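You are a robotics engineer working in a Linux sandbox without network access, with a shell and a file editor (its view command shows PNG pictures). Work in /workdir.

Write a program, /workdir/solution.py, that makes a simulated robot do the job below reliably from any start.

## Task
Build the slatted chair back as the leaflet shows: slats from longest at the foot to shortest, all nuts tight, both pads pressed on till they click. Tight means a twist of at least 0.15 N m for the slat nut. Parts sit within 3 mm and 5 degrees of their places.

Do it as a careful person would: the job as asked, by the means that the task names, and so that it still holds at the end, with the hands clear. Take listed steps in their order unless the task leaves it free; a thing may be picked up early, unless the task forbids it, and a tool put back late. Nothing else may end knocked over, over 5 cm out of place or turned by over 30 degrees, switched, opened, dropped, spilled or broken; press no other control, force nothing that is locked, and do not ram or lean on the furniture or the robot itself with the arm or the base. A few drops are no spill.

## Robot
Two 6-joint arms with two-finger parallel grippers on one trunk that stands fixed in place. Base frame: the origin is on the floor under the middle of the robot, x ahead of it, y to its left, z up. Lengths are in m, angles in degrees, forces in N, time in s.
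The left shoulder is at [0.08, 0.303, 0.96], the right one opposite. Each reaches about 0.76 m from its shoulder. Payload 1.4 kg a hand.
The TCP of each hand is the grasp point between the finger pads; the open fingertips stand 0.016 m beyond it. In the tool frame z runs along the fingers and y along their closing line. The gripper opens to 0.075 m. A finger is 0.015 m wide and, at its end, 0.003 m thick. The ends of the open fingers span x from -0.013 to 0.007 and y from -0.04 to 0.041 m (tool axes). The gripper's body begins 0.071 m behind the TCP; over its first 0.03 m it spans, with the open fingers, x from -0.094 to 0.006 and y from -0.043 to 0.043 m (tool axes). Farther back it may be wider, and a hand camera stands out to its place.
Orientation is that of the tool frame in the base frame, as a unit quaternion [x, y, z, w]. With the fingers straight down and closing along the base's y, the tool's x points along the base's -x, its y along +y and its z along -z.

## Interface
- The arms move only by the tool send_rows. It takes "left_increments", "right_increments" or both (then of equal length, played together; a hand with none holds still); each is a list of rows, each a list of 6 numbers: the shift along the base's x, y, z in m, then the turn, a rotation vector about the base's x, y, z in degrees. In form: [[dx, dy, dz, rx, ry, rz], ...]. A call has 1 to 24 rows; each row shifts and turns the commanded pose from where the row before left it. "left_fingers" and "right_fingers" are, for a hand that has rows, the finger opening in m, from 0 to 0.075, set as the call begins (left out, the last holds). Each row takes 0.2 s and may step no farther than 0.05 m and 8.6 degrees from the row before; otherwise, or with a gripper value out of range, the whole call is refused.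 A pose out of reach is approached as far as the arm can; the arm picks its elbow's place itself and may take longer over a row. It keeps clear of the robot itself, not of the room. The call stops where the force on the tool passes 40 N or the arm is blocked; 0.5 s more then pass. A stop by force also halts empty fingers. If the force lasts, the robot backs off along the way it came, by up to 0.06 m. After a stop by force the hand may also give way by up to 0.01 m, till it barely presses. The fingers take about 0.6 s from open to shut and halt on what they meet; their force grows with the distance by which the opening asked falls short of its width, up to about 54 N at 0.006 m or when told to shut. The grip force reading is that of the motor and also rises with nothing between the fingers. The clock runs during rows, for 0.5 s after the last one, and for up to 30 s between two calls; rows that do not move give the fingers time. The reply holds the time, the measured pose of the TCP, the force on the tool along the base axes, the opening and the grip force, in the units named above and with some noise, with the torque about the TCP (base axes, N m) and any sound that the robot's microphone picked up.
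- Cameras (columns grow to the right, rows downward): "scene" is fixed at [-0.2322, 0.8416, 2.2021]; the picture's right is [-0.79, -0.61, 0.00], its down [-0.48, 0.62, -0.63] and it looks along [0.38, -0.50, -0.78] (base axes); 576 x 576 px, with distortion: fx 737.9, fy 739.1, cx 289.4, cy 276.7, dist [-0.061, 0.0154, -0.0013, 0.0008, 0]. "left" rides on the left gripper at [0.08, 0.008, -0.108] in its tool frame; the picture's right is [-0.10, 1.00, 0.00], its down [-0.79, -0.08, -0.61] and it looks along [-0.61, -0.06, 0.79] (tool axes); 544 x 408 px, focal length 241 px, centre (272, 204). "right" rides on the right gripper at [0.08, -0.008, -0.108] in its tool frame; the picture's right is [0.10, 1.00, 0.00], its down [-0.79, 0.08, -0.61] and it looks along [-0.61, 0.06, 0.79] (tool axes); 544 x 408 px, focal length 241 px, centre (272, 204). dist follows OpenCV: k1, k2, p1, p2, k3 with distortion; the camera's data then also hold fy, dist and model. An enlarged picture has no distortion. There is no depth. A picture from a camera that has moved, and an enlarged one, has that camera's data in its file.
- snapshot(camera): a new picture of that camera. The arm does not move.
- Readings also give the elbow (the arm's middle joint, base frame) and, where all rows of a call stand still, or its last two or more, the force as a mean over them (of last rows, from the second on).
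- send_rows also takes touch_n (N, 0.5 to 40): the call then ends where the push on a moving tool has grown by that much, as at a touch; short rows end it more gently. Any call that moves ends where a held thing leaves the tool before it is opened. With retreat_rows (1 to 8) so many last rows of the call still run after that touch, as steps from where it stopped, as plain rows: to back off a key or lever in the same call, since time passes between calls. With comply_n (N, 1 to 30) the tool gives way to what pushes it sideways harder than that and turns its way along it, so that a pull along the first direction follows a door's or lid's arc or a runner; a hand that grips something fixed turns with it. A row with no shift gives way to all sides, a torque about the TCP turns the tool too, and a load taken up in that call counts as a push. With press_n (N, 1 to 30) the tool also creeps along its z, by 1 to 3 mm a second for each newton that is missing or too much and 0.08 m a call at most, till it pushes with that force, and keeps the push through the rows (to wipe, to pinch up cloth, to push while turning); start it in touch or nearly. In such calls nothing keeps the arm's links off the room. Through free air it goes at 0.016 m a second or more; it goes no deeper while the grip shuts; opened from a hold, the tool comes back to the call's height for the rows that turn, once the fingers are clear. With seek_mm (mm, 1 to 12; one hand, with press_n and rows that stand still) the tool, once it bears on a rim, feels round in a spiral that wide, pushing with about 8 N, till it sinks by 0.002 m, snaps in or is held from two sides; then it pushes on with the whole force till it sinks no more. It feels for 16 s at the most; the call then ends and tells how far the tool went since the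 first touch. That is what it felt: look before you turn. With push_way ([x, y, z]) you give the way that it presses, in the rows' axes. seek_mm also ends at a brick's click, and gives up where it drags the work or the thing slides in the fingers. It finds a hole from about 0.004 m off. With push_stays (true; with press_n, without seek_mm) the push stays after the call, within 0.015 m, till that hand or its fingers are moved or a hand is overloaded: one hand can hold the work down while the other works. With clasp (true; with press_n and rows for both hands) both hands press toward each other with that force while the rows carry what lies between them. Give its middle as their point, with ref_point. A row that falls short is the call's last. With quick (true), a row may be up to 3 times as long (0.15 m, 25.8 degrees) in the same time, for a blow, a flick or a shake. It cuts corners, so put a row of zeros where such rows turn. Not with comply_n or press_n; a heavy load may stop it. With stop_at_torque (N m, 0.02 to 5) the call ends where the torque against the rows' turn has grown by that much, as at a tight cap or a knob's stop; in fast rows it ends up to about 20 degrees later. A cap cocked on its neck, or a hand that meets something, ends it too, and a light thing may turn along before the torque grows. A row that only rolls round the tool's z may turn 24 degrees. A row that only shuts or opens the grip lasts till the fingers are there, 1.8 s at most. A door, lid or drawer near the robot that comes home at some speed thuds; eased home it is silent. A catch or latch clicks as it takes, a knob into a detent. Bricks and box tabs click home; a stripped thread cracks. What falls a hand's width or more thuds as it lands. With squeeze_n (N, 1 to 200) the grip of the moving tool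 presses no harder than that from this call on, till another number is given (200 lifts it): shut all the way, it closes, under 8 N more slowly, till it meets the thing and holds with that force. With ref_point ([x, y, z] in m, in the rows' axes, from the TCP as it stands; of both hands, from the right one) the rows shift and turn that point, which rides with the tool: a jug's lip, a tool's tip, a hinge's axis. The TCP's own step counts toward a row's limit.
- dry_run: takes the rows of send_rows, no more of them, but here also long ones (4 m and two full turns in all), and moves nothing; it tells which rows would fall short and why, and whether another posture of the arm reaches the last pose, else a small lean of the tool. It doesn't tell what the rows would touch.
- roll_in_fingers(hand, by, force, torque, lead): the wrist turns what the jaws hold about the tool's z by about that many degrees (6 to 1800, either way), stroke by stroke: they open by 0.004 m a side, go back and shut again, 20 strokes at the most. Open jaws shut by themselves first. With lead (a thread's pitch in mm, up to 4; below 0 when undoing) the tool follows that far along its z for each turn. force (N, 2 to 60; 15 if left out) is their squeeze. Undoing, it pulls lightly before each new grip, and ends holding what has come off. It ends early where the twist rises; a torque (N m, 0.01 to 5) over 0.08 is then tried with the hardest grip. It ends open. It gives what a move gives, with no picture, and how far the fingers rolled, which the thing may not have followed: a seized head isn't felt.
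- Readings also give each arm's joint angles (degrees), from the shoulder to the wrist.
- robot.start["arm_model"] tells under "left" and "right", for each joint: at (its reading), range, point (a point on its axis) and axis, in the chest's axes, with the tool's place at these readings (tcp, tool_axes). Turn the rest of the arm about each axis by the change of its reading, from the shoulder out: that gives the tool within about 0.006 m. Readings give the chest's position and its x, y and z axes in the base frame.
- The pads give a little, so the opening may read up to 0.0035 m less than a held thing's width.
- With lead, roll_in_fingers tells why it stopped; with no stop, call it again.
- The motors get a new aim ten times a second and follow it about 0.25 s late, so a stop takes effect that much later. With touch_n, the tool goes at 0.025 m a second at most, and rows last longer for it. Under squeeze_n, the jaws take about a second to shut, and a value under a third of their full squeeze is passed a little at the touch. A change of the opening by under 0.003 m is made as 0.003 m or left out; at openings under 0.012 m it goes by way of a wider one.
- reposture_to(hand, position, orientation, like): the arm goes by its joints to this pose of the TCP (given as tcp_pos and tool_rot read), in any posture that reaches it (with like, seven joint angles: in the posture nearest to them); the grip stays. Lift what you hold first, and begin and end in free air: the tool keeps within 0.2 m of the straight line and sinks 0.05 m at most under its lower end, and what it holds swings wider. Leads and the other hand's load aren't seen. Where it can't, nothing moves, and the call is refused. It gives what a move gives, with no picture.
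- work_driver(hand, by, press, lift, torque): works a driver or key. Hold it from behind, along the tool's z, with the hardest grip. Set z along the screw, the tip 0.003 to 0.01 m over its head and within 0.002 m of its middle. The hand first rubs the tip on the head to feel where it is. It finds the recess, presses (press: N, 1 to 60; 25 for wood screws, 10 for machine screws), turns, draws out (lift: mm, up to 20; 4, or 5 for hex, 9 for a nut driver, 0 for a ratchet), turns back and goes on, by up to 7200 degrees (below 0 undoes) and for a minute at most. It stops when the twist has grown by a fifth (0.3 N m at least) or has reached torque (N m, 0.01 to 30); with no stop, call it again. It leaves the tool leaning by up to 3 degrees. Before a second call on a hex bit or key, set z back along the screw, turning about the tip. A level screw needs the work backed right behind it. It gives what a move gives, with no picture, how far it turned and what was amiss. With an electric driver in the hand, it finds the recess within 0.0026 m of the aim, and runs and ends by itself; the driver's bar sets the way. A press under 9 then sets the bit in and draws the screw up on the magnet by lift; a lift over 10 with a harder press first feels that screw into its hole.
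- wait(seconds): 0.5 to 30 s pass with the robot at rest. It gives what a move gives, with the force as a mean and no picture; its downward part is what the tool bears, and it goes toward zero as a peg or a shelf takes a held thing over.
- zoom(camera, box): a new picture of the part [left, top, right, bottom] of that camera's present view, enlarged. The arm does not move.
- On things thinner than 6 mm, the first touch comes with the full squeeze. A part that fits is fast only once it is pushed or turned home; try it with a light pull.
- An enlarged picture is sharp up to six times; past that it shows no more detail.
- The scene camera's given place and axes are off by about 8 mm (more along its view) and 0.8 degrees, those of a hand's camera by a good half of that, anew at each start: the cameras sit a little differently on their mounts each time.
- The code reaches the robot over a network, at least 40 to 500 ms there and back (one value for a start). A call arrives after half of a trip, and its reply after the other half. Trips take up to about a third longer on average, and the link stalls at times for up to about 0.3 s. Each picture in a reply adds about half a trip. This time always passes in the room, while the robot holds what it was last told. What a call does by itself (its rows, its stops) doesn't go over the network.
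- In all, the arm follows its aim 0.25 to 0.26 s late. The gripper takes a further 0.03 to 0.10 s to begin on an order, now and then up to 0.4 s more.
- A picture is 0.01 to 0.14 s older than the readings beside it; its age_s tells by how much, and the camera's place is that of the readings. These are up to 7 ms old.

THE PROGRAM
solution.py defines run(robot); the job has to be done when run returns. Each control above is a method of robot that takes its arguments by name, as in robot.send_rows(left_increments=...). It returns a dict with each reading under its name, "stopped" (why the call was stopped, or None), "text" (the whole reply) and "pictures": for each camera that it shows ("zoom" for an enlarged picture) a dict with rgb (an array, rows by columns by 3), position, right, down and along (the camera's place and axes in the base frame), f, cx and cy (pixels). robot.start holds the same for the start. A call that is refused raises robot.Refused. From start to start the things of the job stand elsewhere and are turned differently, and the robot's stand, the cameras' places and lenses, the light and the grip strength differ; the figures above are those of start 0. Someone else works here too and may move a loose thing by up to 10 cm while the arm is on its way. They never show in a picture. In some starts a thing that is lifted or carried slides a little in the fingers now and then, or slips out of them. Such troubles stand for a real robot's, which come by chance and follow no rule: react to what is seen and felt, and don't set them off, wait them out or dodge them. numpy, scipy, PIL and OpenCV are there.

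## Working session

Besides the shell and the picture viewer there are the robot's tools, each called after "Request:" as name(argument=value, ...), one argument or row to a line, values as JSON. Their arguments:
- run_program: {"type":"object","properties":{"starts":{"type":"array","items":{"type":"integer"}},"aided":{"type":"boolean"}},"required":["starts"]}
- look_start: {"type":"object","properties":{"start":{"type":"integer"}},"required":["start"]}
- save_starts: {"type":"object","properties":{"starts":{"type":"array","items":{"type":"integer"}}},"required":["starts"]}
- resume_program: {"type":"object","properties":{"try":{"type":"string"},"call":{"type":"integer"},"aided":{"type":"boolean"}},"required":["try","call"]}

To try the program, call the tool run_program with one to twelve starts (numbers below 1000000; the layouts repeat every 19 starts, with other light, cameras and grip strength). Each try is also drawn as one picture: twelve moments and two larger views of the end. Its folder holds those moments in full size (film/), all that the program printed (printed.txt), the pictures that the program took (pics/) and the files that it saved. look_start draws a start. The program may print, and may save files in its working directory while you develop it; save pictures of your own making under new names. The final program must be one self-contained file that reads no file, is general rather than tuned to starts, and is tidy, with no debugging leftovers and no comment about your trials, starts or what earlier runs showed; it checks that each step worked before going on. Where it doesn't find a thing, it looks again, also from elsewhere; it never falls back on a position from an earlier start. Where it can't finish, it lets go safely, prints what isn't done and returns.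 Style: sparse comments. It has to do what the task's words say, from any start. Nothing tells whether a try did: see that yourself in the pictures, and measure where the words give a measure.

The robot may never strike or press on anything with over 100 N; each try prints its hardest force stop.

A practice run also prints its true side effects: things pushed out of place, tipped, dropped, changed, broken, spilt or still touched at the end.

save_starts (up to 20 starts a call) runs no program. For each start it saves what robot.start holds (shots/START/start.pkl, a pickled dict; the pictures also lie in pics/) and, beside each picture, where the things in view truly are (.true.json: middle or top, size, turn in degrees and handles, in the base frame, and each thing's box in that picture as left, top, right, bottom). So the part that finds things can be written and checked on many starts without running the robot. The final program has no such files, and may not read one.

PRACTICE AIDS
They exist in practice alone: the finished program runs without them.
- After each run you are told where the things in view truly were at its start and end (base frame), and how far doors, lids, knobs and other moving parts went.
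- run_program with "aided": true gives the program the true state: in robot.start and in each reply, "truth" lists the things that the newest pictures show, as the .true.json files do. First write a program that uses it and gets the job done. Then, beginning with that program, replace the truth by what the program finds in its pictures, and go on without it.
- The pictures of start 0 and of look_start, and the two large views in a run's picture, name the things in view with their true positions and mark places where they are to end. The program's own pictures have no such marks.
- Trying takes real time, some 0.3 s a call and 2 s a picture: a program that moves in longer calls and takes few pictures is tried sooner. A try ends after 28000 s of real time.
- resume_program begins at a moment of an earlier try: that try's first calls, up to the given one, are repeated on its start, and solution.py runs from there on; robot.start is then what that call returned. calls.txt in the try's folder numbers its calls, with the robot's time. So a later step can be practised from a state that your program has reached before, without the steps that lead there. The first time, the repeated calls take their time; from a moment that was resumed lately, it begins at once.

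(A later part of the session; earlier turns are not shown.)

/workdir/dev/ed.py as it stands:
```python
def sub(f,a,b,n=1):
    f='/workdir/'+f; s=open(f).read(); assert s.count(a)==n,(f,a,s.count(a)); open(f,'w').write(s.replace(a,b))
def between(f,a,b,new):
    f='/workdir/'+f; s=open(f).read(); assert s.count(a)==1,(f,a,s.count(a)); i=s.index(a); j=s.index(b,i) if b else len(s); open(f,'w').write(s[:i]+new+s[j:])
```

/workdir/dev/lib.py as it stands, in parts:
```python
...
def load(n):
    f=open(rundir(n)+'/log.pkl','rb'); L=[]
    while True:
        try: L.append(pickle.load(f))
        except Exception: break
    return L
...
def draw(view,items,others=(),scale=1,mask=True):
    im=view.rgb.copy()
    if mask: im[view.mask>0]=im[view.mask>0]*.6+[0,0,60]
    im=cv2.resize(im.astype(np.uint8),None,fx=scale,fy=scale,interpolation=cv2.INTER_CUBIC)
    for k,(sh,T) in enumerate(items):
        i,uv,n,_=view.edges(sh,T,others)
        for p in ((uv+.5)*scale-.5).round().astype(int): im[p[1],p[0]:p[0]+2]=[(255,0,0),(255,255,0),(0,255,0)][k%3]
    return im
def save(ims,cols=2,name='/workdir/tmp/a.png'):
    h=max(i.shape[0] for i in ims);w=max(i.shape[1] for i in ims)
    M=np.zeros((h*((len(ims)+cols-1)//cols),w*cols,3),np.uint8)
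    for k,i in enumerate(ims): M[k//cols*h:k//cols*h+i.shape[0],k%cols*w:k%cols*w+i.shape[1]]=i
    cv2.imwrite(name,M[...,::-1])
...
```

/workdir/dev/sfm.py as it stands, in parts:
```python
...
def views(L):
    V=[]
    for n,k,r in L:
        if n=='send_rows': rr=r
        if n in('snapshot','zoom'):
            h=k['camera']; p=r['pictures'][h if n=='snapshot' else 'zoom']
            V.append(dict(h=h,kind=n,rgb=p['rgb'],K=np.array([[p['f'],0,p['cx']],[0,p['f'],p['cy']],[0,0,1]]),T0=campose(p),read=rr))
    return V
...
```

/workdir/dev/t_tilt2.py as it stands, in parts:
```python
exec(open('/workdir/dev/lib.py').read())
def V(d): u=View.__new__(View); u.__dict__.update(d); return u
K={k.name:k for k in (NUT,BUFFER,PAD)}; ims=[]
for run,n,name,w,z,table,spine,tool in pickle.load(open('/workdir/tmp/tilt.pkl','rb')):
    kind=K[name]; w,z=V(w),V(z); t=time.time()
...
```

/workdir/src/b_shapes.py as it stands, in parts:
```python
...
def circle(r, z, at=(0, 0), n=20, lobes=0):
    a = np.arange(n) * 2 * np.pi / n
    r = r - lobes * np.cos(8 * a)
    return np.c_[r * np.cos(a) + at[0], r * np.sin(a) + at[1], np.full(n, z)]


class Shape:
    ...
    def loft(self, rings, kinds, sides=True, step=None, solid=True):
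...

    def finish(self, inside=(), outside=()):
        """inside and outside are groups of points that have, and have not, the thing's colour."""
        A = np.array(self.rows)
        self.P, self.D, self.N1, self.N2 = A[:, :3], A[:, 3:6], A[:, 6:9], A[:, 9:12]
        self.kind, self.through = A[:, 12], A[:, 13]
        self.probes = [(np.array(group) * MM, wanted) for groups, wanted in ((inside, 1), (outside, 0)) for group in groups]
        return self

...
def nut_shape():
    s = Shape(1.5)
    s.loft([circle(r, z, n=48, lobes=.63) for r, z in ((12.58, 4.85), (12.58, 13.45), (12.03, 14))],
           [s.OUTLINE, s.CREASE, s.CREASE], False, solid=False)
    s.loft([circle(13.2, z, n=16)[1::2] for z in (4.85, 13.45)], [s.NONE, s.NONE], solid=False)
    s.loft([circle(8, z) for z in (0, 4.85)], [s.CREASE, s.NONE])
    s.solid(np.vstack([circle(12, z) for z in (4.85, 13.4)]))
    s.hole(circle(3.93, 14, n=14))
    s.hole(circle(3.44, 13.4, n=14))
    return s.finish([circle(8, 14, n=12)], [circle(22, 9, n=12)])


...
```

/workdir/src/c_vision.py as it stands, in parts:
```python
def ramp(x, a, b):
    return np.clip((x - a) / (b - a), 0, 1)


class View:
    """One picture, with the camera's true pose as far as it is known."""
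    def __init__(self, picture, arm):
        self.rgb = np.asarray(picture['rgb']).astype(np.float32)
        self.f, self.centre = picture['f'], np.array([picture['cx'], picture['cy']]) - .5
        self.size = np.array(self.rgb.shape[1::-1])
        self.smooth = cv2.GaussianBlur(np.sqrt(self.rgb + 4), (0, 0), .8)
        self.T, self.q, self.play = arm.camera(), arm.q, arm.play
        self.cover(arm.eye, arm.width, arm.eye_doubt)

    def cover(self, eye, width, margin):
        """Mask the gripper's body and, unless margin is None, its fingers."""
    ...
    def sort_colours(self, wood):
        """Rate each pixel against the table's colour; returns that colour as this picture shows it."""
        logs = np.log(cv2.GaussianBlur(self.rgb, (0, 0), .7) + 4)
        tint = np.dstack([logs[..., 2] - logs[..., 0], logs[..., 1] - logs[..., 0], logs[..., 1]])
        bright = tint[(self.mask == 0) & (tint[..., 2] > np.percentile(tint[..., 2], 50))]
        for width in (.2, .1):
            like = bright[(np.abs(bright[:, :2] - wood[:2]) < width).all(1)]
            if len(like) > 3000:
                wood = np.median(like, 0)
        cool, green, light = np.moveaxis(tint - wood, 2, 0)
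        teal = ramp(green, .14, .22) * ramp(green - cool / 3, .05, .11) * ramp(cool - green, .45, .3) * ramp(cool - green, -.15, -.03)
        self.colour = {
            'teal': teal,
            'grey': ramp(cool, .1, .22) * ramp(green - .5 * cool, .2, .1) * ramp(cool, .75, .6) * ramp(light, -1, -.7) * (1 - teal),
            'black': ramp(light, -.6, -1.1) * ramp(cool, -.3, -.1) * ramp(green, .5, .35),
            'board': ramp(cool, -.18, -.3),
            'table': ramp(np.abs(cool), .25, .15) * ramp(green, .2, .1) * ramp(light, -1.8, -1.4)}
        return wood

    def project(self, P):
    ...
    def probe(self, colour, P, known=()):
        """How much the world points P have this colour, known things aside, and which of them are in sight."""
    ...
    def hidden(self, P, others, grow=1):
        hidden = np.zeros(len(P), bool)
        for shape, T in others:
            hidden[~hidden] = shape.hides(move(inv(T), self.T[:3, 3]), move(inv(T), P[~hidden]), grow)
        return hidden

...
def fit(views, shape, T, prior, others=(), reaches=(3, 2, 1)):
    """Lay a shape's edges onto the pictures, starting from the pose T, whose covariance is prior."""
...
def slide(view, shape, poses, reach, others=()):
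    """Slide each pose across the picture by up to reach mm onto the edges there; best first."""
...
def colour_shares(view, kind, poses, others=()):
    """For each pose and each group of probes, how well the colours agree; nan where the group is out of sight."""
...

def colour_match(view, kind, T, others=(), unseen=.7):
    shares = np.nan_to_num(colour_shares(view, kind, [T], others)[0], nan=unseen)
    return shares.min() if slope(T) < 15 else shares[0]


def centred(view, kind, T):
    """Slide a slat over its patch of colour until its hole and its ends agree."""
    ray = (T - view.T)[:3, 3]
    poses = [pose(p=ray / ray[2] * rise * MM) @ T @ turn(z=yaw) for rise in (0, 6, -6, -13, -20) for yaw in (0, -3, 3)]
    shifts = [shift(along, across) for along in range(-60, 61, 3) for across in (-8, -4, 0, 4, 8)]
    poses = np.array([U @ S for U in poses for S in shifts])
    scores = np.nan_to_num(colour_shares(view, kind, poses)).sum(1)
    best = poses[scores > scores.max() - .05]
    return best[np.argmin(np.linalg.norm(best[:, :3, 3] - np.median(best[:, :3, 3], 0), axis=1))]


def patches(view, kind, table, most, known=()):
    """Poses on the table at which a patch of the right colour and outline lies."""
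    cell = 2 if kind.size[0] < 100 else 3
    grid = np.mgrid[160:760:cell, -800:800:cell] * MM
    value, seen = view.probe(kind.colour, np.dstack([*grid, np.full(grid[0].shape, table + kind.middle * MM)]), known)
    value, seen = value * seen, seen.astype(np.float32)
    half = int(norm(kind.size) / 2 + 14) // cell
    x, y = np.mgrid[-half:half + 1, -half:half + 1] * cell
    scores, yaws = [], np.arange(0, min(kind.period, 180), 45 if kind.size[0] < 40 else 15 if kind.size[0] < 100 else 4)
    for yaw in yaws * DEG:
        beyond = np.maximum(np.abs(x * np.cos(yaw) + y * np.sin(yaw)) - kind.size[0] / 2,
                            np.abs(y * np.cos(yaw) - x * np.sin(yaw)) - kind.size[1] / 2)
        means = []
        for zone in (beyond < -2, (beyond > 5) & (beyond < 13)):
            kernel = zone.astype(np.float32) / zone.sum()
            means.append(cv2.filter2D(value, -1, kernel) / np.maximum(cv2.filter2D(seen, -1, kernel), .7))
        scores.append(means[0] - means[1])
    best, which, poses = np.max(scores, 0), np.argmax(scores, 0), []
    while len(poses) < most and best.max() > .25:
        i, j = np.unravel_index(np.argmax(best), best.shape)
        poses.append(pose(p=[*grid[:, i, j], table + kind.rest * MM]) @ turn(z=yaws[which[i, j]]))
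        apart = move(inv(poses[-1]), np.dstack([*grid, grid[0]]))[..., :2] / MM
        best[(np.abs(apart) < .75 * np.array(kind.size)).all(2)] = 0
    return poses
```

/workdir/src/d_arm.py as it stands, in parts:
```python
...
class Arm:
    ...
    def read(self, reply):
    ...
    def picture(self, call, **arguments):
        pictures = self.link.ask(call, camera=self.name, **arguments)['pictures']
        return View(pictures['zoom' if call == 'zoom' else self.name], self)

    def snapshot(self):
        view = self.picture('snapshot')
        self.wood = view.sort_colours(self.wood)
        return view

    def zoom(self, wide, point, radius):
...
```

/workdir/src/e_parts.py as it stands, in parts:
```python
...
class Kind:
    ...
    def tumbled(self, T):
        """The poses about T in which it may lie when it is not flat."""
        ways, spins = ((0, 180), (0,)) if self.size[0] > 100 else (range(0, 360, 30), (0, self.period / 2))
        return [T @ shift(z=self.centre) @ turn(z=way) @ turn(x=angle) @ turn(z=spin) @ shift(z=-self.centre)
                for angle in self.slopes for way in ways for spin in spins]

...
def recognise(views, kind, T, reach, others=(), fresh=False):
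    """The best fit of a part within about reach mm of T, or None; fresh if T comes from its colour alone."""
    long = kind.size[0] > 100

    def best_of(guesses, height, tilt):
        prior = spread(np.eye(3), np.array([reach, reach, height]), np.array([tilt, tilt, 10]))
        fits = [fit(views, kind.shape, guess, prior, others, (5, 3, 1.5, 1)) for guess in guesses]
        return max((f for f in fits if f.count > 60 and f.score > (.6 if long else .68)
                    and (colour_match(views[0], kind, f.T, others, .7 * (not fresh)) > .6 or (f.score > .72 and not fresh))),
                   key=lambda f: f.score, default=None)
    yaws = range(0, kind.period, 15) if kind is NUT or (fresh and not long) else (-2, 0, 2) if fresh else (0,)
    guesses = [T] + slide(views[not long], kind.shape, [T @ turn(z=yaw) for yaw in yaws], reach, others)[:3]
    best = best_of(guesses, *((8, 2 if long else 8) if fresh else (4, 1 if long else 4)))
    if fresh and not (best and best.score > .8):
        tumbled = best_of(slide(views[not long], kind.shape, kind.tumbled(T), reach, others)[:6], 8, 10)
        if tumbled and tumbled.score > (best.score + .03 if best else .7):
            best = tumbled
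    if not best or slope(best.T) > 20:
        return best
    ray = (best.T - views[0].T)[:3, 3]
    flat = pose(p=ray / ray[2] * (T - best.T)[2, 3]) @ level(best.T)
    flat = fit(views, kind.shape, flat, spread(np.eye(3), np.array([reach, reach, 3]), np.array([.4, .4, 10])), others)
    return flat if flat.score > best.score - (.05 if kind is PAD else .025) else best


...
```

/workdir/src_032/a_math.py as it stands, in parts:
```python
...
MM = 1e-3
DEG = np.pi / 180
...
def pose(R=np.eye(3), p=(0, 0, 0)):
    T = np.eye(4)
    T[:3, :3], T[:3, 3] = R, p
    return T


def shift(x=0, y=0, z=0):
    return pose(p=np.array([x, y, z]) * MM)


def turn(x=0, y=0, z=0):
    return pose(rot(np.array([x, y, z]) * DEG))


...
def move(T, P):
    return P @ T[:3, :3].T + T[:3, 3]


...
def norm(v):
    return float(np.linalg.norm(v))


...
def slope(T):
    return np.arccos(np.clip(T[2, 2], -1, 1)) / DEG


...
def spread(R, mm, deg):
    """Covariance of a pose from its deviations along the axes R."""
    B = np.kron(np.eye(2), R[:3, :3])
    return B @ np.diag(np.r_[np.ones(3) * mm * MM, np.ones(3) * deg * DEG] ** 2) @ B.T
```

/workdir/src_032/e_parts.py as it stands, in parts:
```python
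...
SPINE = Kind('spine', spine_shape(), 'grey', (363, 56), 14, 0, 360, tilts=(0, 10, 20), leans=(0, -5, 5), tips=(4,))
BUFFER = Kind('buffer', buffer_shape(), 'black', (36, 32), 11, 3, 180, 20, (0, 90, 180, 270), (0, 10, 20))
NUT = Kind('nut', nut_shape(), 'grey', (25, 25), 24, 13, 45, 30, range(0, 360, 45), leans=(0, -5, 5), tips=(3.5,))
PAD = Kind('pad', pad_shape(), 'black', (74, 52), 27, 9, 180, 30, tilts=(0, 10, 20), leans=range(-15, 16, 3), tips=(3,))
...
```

View /workdir/tmp/a.png

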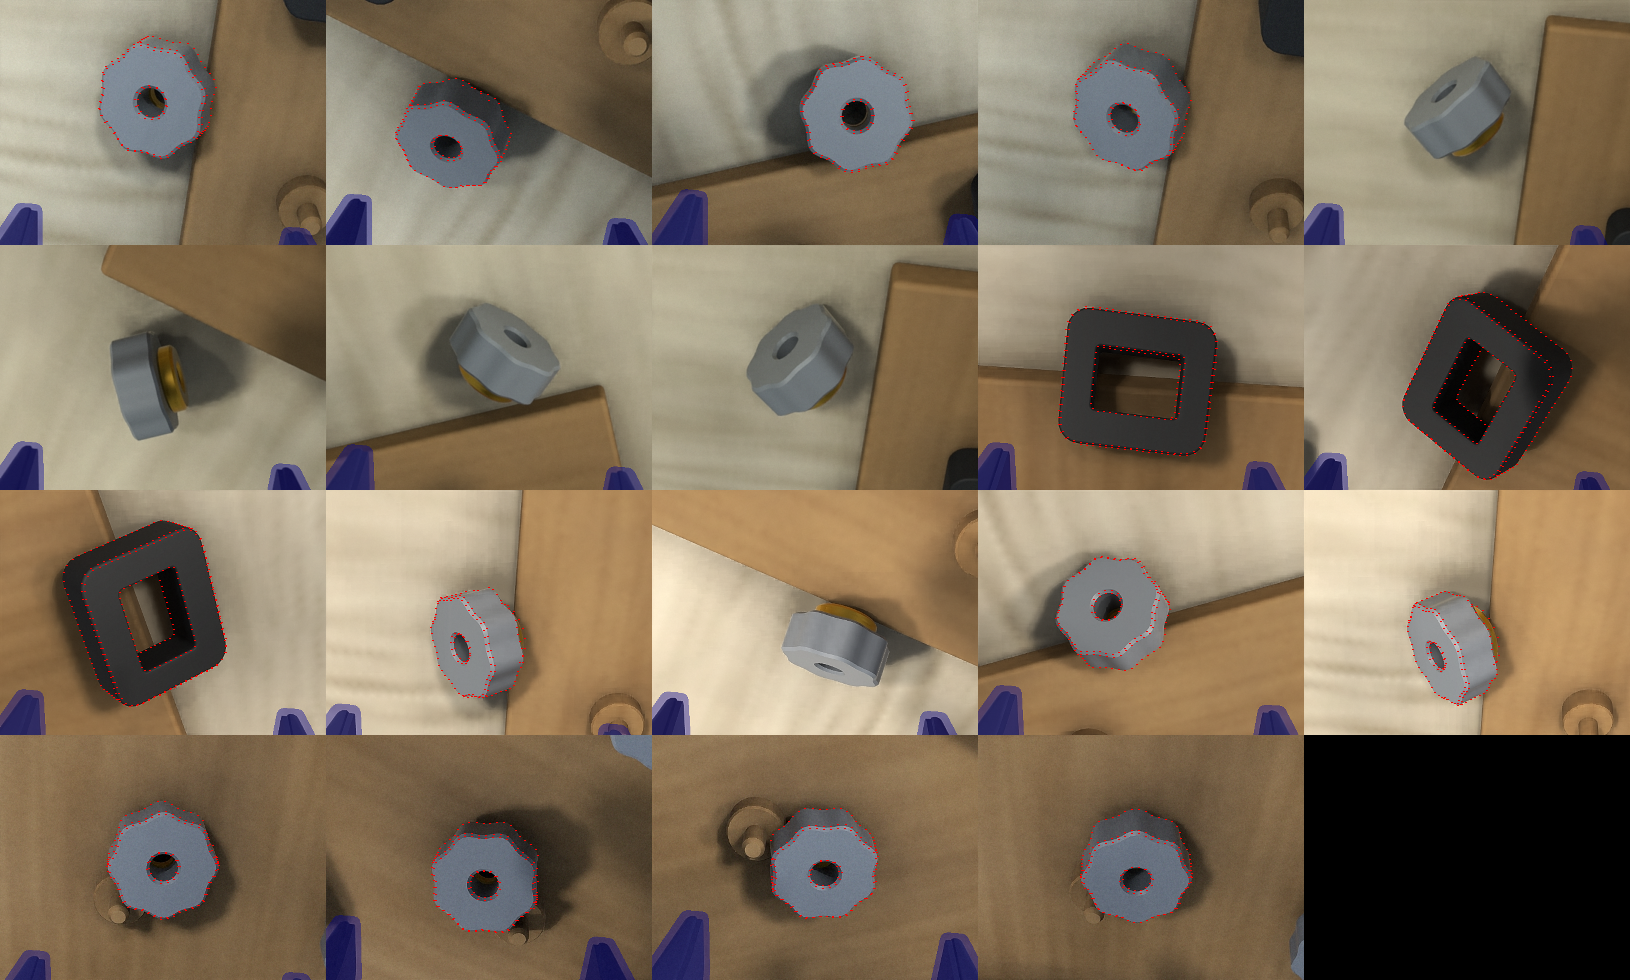

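```bash
cd /workdir; cat > dev/t_tilt3.py <<'EOF'
exec(open('/workdir/dev/lib.py').read())
def V(d): u=View.__new__(View); u.__dict__.update(d); return u
K={k.name:k for k in (NUT,BUFFER,PAD)}; ims=[]
for run,n,name,w,z,table,spine,tool in pickle.load(open('/workdir/tmp/tilt.pkl','rb')):
    if not(run=='32_11' or (run,n) in(('32_15',75),('32_15',69))): continue
    kind=K[name]; w,z=V(w),V(z); t=time.time()
    P=patches(w,kind,table,8,[(SPINE.shape,spine)]*(kind is NUT))
    d=[norm((T-tool)[:2,3]) for T in P]
    T=P[int(np.argmin(d))]
    prior=spread(np.eye(3),np.array([12,12,8]),np.array([10,10,10]))
    F=[fit([w,z],kind.shape,g,prior,(),(5,3,1.5,1)) for g in slide(z,kind.shape,kind.tumbled(T),12)[:20]]
    print(run,n,' '.join('%.2f/%.0f'%(f.score,slope(f.T)) for f in F))
    f=max(F,key=lambda f:f.score); print('   ',f.count,colour_shares(w,kind,[f.T]))
    ims.append(draw(z,[(kind.shape,f.T)],scale=.8)); ims.append((255*np.dstack([w.colour[kind.colour]]*3)).astype(np.uint8)[:326,50:485])
save(ims,4)
EOF
python3 dev/t_tilt3.py 2>&1 | tail -25 | cut -c1-200
```

```text
32_11 188 0.65/85 0.66/85 0.56/89 0.53/86 0.50/38 0.48/62 0.51/64 0.49/25 0.51/43 0.48/13 0.50/20 0.47/30 0.49/29 0.50/70 0.52/69 0.47/30 0.71/89 0.55/69 0.57/74 0.48/30
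    304 [[0.36 1.  ]]
32_11 191 0.71/98 0.66/98 0.51/89 0.61/93 0.53/82 0.62/103 0.58/102 0.54/45 0.42/97 0.52/61 0.44/81 0.47/28 0.53/68 0.43/65 0.46/20 0.56/79 0.48/30 0.53/67 0.44/90 0.54/45
    260 [[0.01 0.83]]
32_11 195 0.47/25 0.58/67 0.56/91 0.57/48 0.53/5 0.72/89 0.54/92 0.52/23 0.54/28 0.56/49 0.58/64 0.58/67 0.59/64 0.52/68 0.52/45 0.50/53 0.52/40 0.54/67 0.54/25 0.58/64
    298 [[0.46 1.06]]
32_11 198 0.63/86 0.62/85 0.53/57 0.54/58 0.46/96 0.63/95 0.63/95 0.53/68 0.52/59 0.76/90 0.51/34 0.54/28 0.63/95 0.76/90 0.48/23 0.49/24 0.53/62 0.52/27 0.42/80 0.51/29
    304 [[0.56 1.15]]
32_15 69 
Traceback (most recent call last):
  File "/workdir/dev/t_tilt3.py", line 13, in <module>
    f=max(F,key=lambda f:f.score); print('   ',f.count,colour_shares(w,kind,[f.T]))
ValueError: max() iterable argument is empty
```

View /workdir/tmp/a.png

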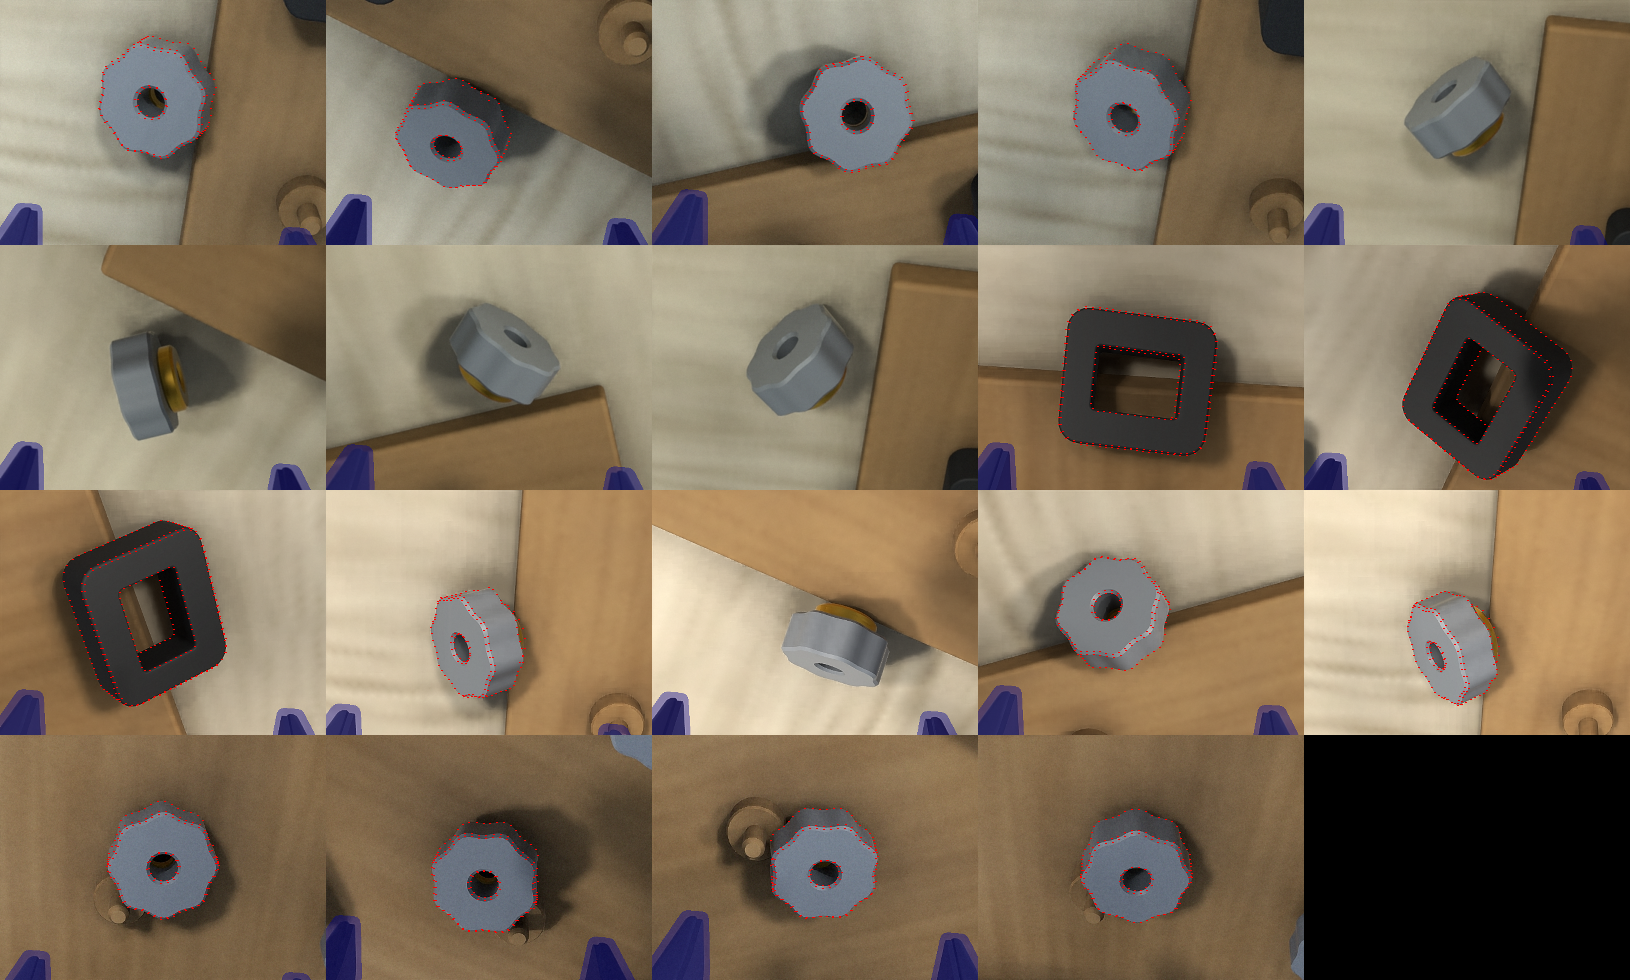

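```bash
cd /workdir; sed -i 's/    T=P\[int(np.argmin(d))\]$/    T=P[int(np.argmin(d))] if min(d)<.04 else pose(p=[*(tool@shift(z=16))[:2,3],table])/; s/print(run,n,. .*$//' dev/t_tilt3.py; python3 dev/t_tilt3.py 2>&1 | tail -25 | cut -c1-200
```

```text
    304 [[0.36 1.  ]]
    260 [[0.01 0.83]]
    298 [[0.46 1.06]]
    304 [[0.56 1.15]]
    430 [[0.97 1.15]]
    298 [[0.34 0.96]]
```

View /workdir/tmp/a.png

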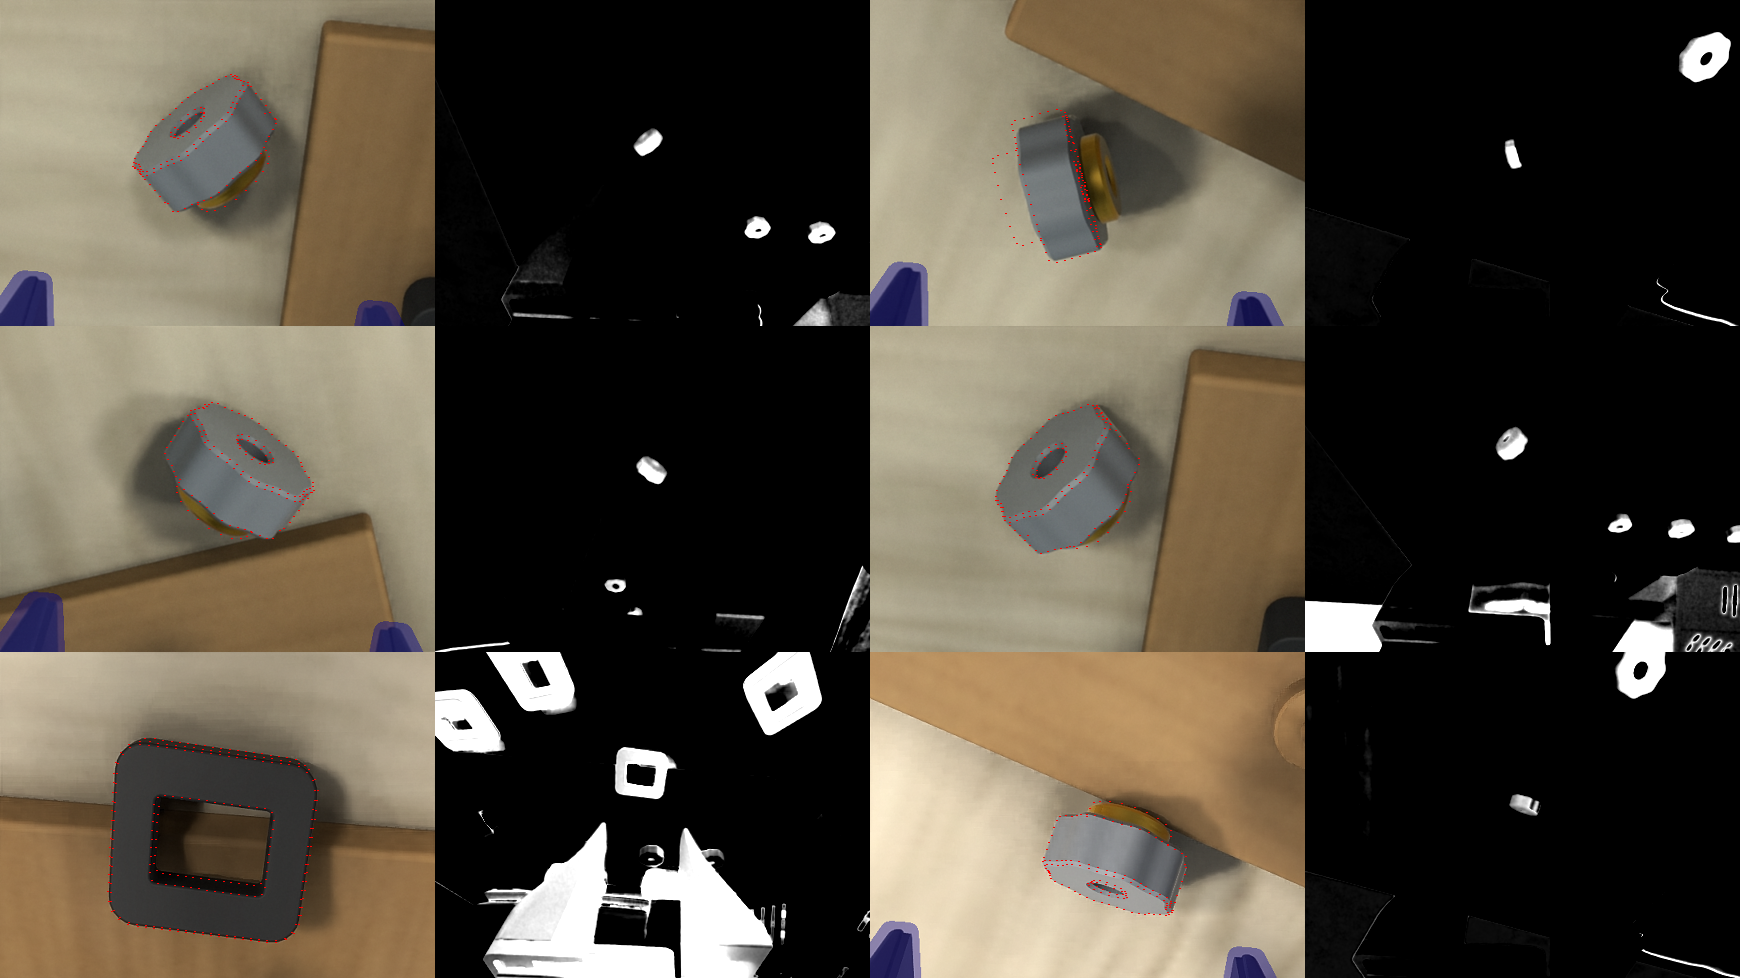

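```bash
cd /workdir; cat > /tmp/e.py <<'EOF'
exec(open('/workdir/dev/ed.py').read())
sub('src/b_shapes.py','s.finish([circle(8, 14, n=12)]','s.finish([circle(8.5, 11.5, n=12)]')
sub('src/b_shapes.py','s.loft([circle(8, z) for z in (0, 4.85)], [s.CREASE, s.NONE])','s.loft([circle(r, z) for r, z in ((7.4, 0), (8, .7), (8, 4.85))], [s.OUTLINE, s.OUTLINE, s.CORNER])')
sub('src/c_vision.py','''    shares = np.nan_to_num(colour_shares(view, kind, [T], others)[0], nan=unseen)
    return shares.min() if slope(T) < 15 else shares[0]
''','''    shares = np.nan_to_num(colour_shares(view, kind, [T], others)[0], nan=unseen)
    if slope(T) < 15:
        return shares.min()
    marks = move(T, kind.shape.brass)
    marks = marks[~view.hidden(marks, [(kind.shape, T), *others], -.3)]
    return min([shares[0]] + ([view.probe('board', marks)[0].mean()] if len(marks) > 4 else [])) + .2
''')
sub('src/b_shapes.py','''    def finish(self, inside=(), outside=()):''','''    def finish(self, inside=(), outside=(), brass=np.zeros((0, 3))):''')
sub('src/b_shapes.py','''self.kind, self.through = A[:, 12], A[:, 13]''','''self.kind, self.through, self.brass = A[:, 12], A[:, 13], brass * MM''')
sub('src/b_shapes.py','[circle(22, 9, n=12)])','[circle(22, 9, n=12)], circle(8, 2.2))')
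sub('src/c_vision.py','''    best, which, poses = np.max(scores, 0), np.argmax(scores, 0), []
''','''    reached = (np.hypot(grid[0] - .06, np.abs(grid[1]) - .3) < .64) & (grid[0] > .2)
    best, which, poses = np.max(scores, 0) * reached, np.argmax(scores, 0), []
''')
sub('src/e_parts.py','kind.tumbled(T), reach, others)[:6], 8, 10)','kind.tumbled(T), reach, others)[:24], 8, 10)')
sub('src/e_parts.py','(best.score + .03 if best else .7)','(best.score + .03 if best else 0)')
EOF
python3 /tmp/e.py; python3 dev/t_tilt2.py 2>&1 | tail -25 | cut -c1-160
```

```text
32_2 63 nut rank 2 col 1.00 0.80 n 248 slope 19 way -111 centre [ 492.59 -408.97   14.54] low 3.7 0.2s
32_2 66 nut rank 1 col 0.83 0.80 n 304 slope 20 way -112 centre [ 493.12 -410.43   14.5 ] low 3.6 1.4s
32_2 71 nut rank 1 col 1.00 0.81 n 284 slope 20 way -107 centre [ 491.77 -408.98   14.6 ] low 3.7 0.2s
32_2 74 nut rank 2 col 1.00 0.79 n 320 slope 20 way -116 centre [ 493.68 -409.86   14.03] low 3.1 1.6s
32_11 188 nut rank 3 col 0.50 None 1.6s
32_11 191 nut rank 2 col 0.29 None 1.5s
32_11 195 nut rank 1 col 0.66 None 1.6s
32_11 198 nut rank 3 col 0.74 None 1.6s
32_15 59 buffer rank 4 col 0.98 0.84 n 456 slope 26 way 174 centre [ 358.18 -311.59   15.88] low 3.3 0.5s
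32_15 62 buffer rank 1 col 0.95 0.82 n 548 slope 31 way -178 centre [ 360.02 -311.92   15.68] low 2.1 0.6s
32_15 66 buffer rank 1 col 0.90 0.84 n 548 slope 31 way 180 centre [ 359.54 -311.8    15.43] low 2.1 0.6s
32_15 69 buffer rank 7 col 0.82 0.82 n 430 slope 32 way 180 centre [ 358.92 -311.58   16.44] low 2.9 2.1s
32_15 72 nut rank 3 col 0.92 0.81 n 298 slope 51 way -88 centre [ 437.71 -463.63   14.35] low 1.6 1.5s
32_15 75 nut rank 1 col 0.42 0.76 n 298 slope 51 way -89 centre [ 438.39 -464.13   15.77] low 3.1 1.5s
32_15 79 nut rank 1 col 1.00 0.81 n 320 slope 51 way -87 centre [ 437.93 -463.49   14.62] low 1.9 1.6s
32_15 82 nut rank 3 col 0.87 None 1.4s
32_18 58 nut rank 2 col 1.00 0.82 n 314 slope 7 way 161 centre [ 495.78 -365.9    20.02] low 10.2 0.2s
32_18 61 nut rank 1 col 1.00 0.83 n 316 slope 7 way 152 centre [ 496.18 -367.67   21.52] low 11.7 0.2s
32_18 66 nut rank 2 col 1.00 0.82 n 314 slope 7 way 151 centre [ 495.65 -365.31   20.44] low 10.6 0.2s
32_18 69 nut rank 2 col 1.00 0.79 n 320 slope 7 way 152 centre [ 496.37 -366.65   20.52] low 10.7 1.4s
```

```bash
cd /workdir; cat > dev/t_tilt3.py <<'EOF'
exec(open('/workdir/dev/lib.py').read())
def V(d): u=View.__new__(View); u.__dict__.update(d); return u
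K={k.name:k for k in (NUT,BUFFER,PAD)}; ims=[]
for run,n,name,w,z,table,spine,tool in pickle.load(open('/workdir/tmp/tilt.pkl','rb')):
    if not(run=='32_11' or (run,n) in(('32_15',75),('32_15',82))): continue
    kind=K[name]; w,z=V(w),V(z); t=time.time()
    P=patches(w,kind,table,8,[(SPINE.shape,spine)]*(kind is NUT))
    T=min(P,key=lambda T:norm((T-tool)[:2,3]))
    prior=spread(np.eye(3),np.array([12,12,8]),np.array([10,10,10]))
    F=[fit([w,z],kind.shape,g,prior,(),(5,3,1.5,1)) for g in slide(z,kind.shape,kind.tumbled(T),12)]
    order=np.argsort([-f.score for f in F])[:4]
    for k in order:
        f=F[k]; m=move(f.T,kind.shape.brass); m=m[~w.hidden(m,[(kind.shape,f.T)],-.3)]
        print(run,n,'rank',k,'%.2f slope %.0f way %.0f'%(f.score,slope(f.T),np.arctan2(f.T[1,2],f.T[0,2])/DEG),colour_shares(w,kind,[f.T])[0],w.probe('board',m)[0].round(1) if len(m) else '')
EOF
python3 dev/t_tilt3.py 2>&1 | tail -25 | cut -c1-200
```

```text
32_11 188 rank 22 0.72 slope 89 way -139 [0.78 1.01] [0. 0. 0. 0. 0. 0. 0. 0. 0. 0.]
32_11 188 rank 31 0.72 slope 89 way -138 [0.78 1.02] [0. 0. 0. 0. 0. 0. 0. 0. 0.]
32_11 188 rank 1 0.67 slope 85 way 90 [0.   1.15] [0.  0.  0.  0.  0.  0.  0.  0.  0.3 0.3 0. ]
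32_11 188 rank 0 0.66 slope 85 way 90 [0.   1.15] [0.  0.  0.  0.  0.  0.1 0.3 0.  0.  0.  0. ]
32_11 191 rank 0 0.72 slope 98 way 38 [0.93 0.85] [0. 0. 0. 0. 0. 0. 0. 0. 0. 0. 0.]
32_11 191 rank 1 0.71 slope 99 way 39 [0.94 0.86] [0. 0. 0. 0. 0. 0. 0. 0. 0. 0. 0.]
32_11 191 rank 3 0.65 slope 103 way -129 [0.   1.13] [0. 0. 0. 0. 0. 0. 0. 0. 0. 0. 0.]
32_11 191 rank 2 0.65 slope 103 way -132 [0.   1.13] [0.  0.  0.  0.  0.  0.  0.  0.  0.  0.  0.1]
32_11 195 rank 12 0.73 slope 90 way -139 [0.83 1.12] [0. 0. 0. 0. 0. 0. 0. 0.]
32_11 195 rank 3 0.72 slope 89 way -139 [0.82 1.06] [0. 0. 0. 0. 0. 0. 0. 0. 0.]
32_11 195 rank 60 0.72 slope 89 way -139 [0.82 1.06] [0. 0. 0. 0. 0. 0. 0. 0. 0.]
32_11 195 rank 53 0.72 slope 89 way -139 [0.82 1.09] [0. 0. 0. 0. 0. 0. 0. 0.]
32_11 198 rank 26 0.78 slope 90 way -139 [0.79 1.15] [0. 0. 0. 0. 0. 0.]
32_11 198 rank 11 0.77 slope 90 way -139 [0.81 1.15] [0. 0. 0. 0. 0. 0.]
32_11 198 rank 10 0.77 slope 90 way -139 [0.79 1.15] [0. 0. 0. 0. 0. 0.]
32_11 198 rank 20 0.77 slope 90 way -139 [0.79 1.15] [0. 0. 0. 0. 0. 0.]
32_15 75 rank 0 0.76 slope 51 way -89 [0.69 0.96] [0.  0.4 1.  1.  1.  1.  1.  0.9 0.3 0.  0.  0. ]
32_15 75 rank 31 0.75 slope 50 way -89 [0.67 0.97] [0.  0.1 0.9 1.  1.  1.  1.  0.9 0.4 0.  0. ]
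32_15 75 rank 49 0.74 slope 51 way -89 [0.65 1.  ] [0.  0.  0.9 1.  1.  1.  1.  1.  0.9 0.1 0. ]
32_15 75 rank 10 0.73 slope 51 way -88 [0.69 0.95] [0.  0.4 1.  1.  1.  1.  1.  0.9 0.3 0.  0.  0. ]
32_15 82 rank 33 0.78 slope 51 way -88 [1.   1.11] [0. 0. 0. 0. 0. 0. 0.]
32_15 82 rank 3 0.78 slope 51 way -89 [1.   1.12] [0. 0. 0. 0. 0. 0.]
32_15 82 rank 36 0.78 slope 51 way -88 [1.   1.11] [0. 0. 0. 0. 0. 0.]
32_15 82 rank 46 0.77 slope 51 way -88 [1.   1.11] [0. 0. 0. 0. 0. 0. 0.]
```

```bash
cd /workdir; cat > /tmp/e.py <<'EOF'
exec(open('/workdir/dev/ed.py').read())
between('src/c_vision.py','def colour_match(','def centred(','''def colour_match(view, kind, T, others=(), unseen=.7):
    return np.nan_to_num(colour_shares(view, kind, [T], others), nan=unseen).min()


def colours_agree(views, kind, T, others, unseen):
    """Whether a part at T has its colours; one that is not flat also has to show its brass where it should."""
    if slope(T) < 15:
        return colour_match(views[0], kind, T, others, unseen) > .6
    brass = move(T, kind.shape.brass)
    brass = brass[~views[-1].hidden(brass, [(kind.shape, T), *others], -.3)]
    return (colour_shares(views[0], kind, [T], others)[0, 0] > .5
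            and (len(brass) < 8 or views[-1].probe('brass', brass)[0].mean() > .25))


''')
sub('src/c_vision.py',"""            'board': ramp(cool, -.18, -.3),
""","""            'board': ramp(cool, -.18, -.3),
            'brass': ramp(cool, -.55, -.8),
""")
sub('src/d_arm.py','''        return View(pictures['zoom' if call == 'zoom' else self.name], self)

    def snapshot(self):
        view = self.picture('snapshot')
        self.wood = view.sort_colours(self.wood)
        return view
''','''        return View(pictures['zoom' if call == 'zoom' else self.name], self)

    def snapshot(self):
        view = self.picture('snapshot')
        self.wood = view.wood
        return view
''')
sub('src/c_vision.py','''        self.cover(arm.eye, arm.width, arm.eye_doubt)
''','''        self.cover(arm.eye, arm.width, arm.eye_doubt)
        self.sort_colours(arm.wood)
''')
sub('src/c_vision.py','''"""Rate each pixel against the table's colour; returns that colour as this picture shows it."""''','''"""Rate each pixel against the table's colour, which is about wood."""''')
sub('src/c_vision.py','''        cool, green, light = np.moveaxis(tint - wood, 2, 0)
''','''        self.wood = wood
        cool, green, light = np.moveaxis(tint - wood, 2, 0)
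''')
sub('src/c_vision.py','''ramp(light, -1.8, -1.4)}
        return wood
''','''ramp(light, -1.8, -1.4)}
''')
sub('src/e_parts.py','''and (colour_match(views[0], kind, f.T, others, .7 * (not fresh)) > .6 or (f.score > .72 and not fresh))),''','''and ((f.score > .72 and not fresh) or colours_agree(views, kind, f.T, others, .7 * (not fresh)))),''')
sub('src/e_parts.py','kind.tumbled(T), reach, others)[:24], 8, 10)','kind.tumbled(T), reach, others), 8, 10)')
EOF
python3 /tmp/e.py; sed -i 's/w,z=V(w),V(z); t=time.time()/w,z=V(w),V(z); w.sort_colours(np.array([-.25,-.07,5.])); z.sort_colours(w.wood); t=time.time()/' dev/t_tilt2.py dev/t_tilt3.py; python3 dev/t_tilt2.py 2>&1 | tail -25 | cut -c1-160
```

```text
32_2 63 nut rank 2 col 1.00 0.80 n 248 slope 19 way -111 centre [ 492.59 -408.97   14.54] low 3.7 0.2s
32_2 66 nut rank 1 col 0.83 0.80 n 304 slope 20 way -112 centre [ 493.12 -410.43   14.5 ] low 3.6 2.3s
32_2 71 nut rank 1 col 1.00 0.81 n 284 slope 20 way -107 centre [ 491.77 -408.98   14.6 ] low 3.7 0.2s
32_2 74 nut rank 2 col 1.00 0.79 n 320 slope 20 way -116 centre [ 493.68 -409.86   14.03] low 3.1 2.4s
32_11 188 nut rank 3 col 0.50 0.72 n 304 slope 89 way -139 centre [ 423.13 -414.44   13.04] low -0.2 2.6s
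32_11 191 nut rank 2 col 0.29 None 2.5s
32_11 195 nut rank 1 col 0.66 None 2.7s
32_11 198 nut rank 3 col 0.74 0.78 n 300 slope 90 way -139 centre [ 425.13 -415.72   13.14] low -0.1 2.7s
32_15 59 buffer rank 4 col 0.98 0.84 n 456 slope 26 way 174 centre [ 358.18 -311.59   15.88] low 3.3 0.5s
32_15 62 buffer rank 1 col 0.95 0.82 n 548 slope 31 way -178 centre [ 360.02 -311.92   15.68] low 2.1 0.6s
32_15 66 buffer rank 1 col 0.90 0.84 n 548 slope 31 way 180 centre [ 359.54 -311.8    15.43] low 2.1 0.6s
32_15 69 buffer rank 7 col 0.82 0.82 n 430 slope 32 way 180 centre [ 358.92 -311.58   16.44] low 2.9 3.4s
32_15 72 nut rank 3 col 0.92 0.81 n 298 slope 51 way -88 centre [ 437.69 -463.63   14.37] low 1.6 2.5s
32_15 75 nut rank 1 col 0.42 0.76 n 298 slope 51 way -89 centre [ 438.39 -464.13   15.77] low 3.1 2.3s
32_15 79 nut rank 1 col 1.00 0.81 n 318 slope 52 way -87 centre [ 437.9  -463.52   14.7 ] low 1.9 2.3s
32_15 82 nut rank 3 col 0.87 0.78 n 302 slope 51 way -88 centre [ 439.22 -464.12   14.55] low 1.9 2.2s
32_18 58 nut rank 2 col 1.00 0.82 n 314 slope 7 way 161 centre [ 495.78 -365.9    20.02] low 10.2 0.2s
32_18 61 nut rank 1 col 1.00 0.83 n 316 slope 7 way 152 centre [ 496.18 -367.67   21.52] low 11.7 0.2s
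32_18 66 nut rank 2 col 1.00 0.82 n 314 slope 7 way 151 centre [ 495.65 -365.31   20.44] low 10.6 0.2s
32_18 69 nut rank 2 col 1.00 0.79 n 320 slope 7 way 152 centre [ 496.37 -366.65   20.52] low 10.7 2.5s
```

```bash
cd /workdir; cat > /tmp/e.py <<'EOF'
exec(open('/workdir/dev/ed.py').read())
sub('src/c_vision.py',"views[-1].probe('brass', brass)[0].mean() > .25))","views[-1].probe('brass', brass)[0].sum() > 1))")
EOF
python3 /tmp/e.py; cat > dev/t_tilt3.py <<'EOF'
exec(open('/workdir/dev/lib.py').read())
def V(d): u=View.__new__(View); u.__dict__.update(d); return u
ims=[]; kind=NUT
for run,n,name,w,z,table,spine,tool in pickle.load(open('/workdir/tmp/tilt.pkl','rb')):
    if not(run=='32_11'): continue
    w,z=V(w),V(z); w.sort_colours(np.array([-.25,-.07,5.])); z.sort_colours(w.wood)
    G=[pose(p=[.424,-.415,table+.013])@turn(z=-139)@turn(y=90)@turn(z=s)@shift(z=-9) for s in(0,11,22,33)]
    prior=spread(np.eye(3),np.array([12,12,8]),np.array([10,10,10]))
    F=[fit([w,z],kind.shape,g,prior,(),(5,3,1.5,1)) for g in G]; f=max(F,key=lambda f:f.score)
    m=move(f.T,kind.shape.brass); m=m[~z.hidden(m,[(kind.shape,f.T)],-.3)]
    print(n,[round(f.score,2) for f in F],slope(f.T),z.probe('brass',m)[0].round(1))
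    ims.append(draw(z,[(kind.shape,f.T)],scale=2)[150:650,400:900])
save(ims,4)
EOF
python3 dev/t_tilt3.py 2>&1 | tail -25 | cut -c1-200
```

```text
188 [0.7, 0.71, 0.71, 0.71] 89.34275233987728 [0.  0.4 0.2 1.  1.  1.  0.  0.  0. ]
191 [0.67, 0.65, 0.67, 0.6] 86.048862919444 [0.1 0.2 1.  1.  1.  1.  1.  1.  1.  0.8 0.  0.1]
195 [0.7, 0.73, 0.74, 0.74] 89.49142938237671 [0.  0.  0.  1.  0.6 0.  0.  0.  0. ]
198 [0.7, 0.77, 0.77, 0.77] 89.89494450377178 [0. 0. 0. 0. 0. 0.]
```

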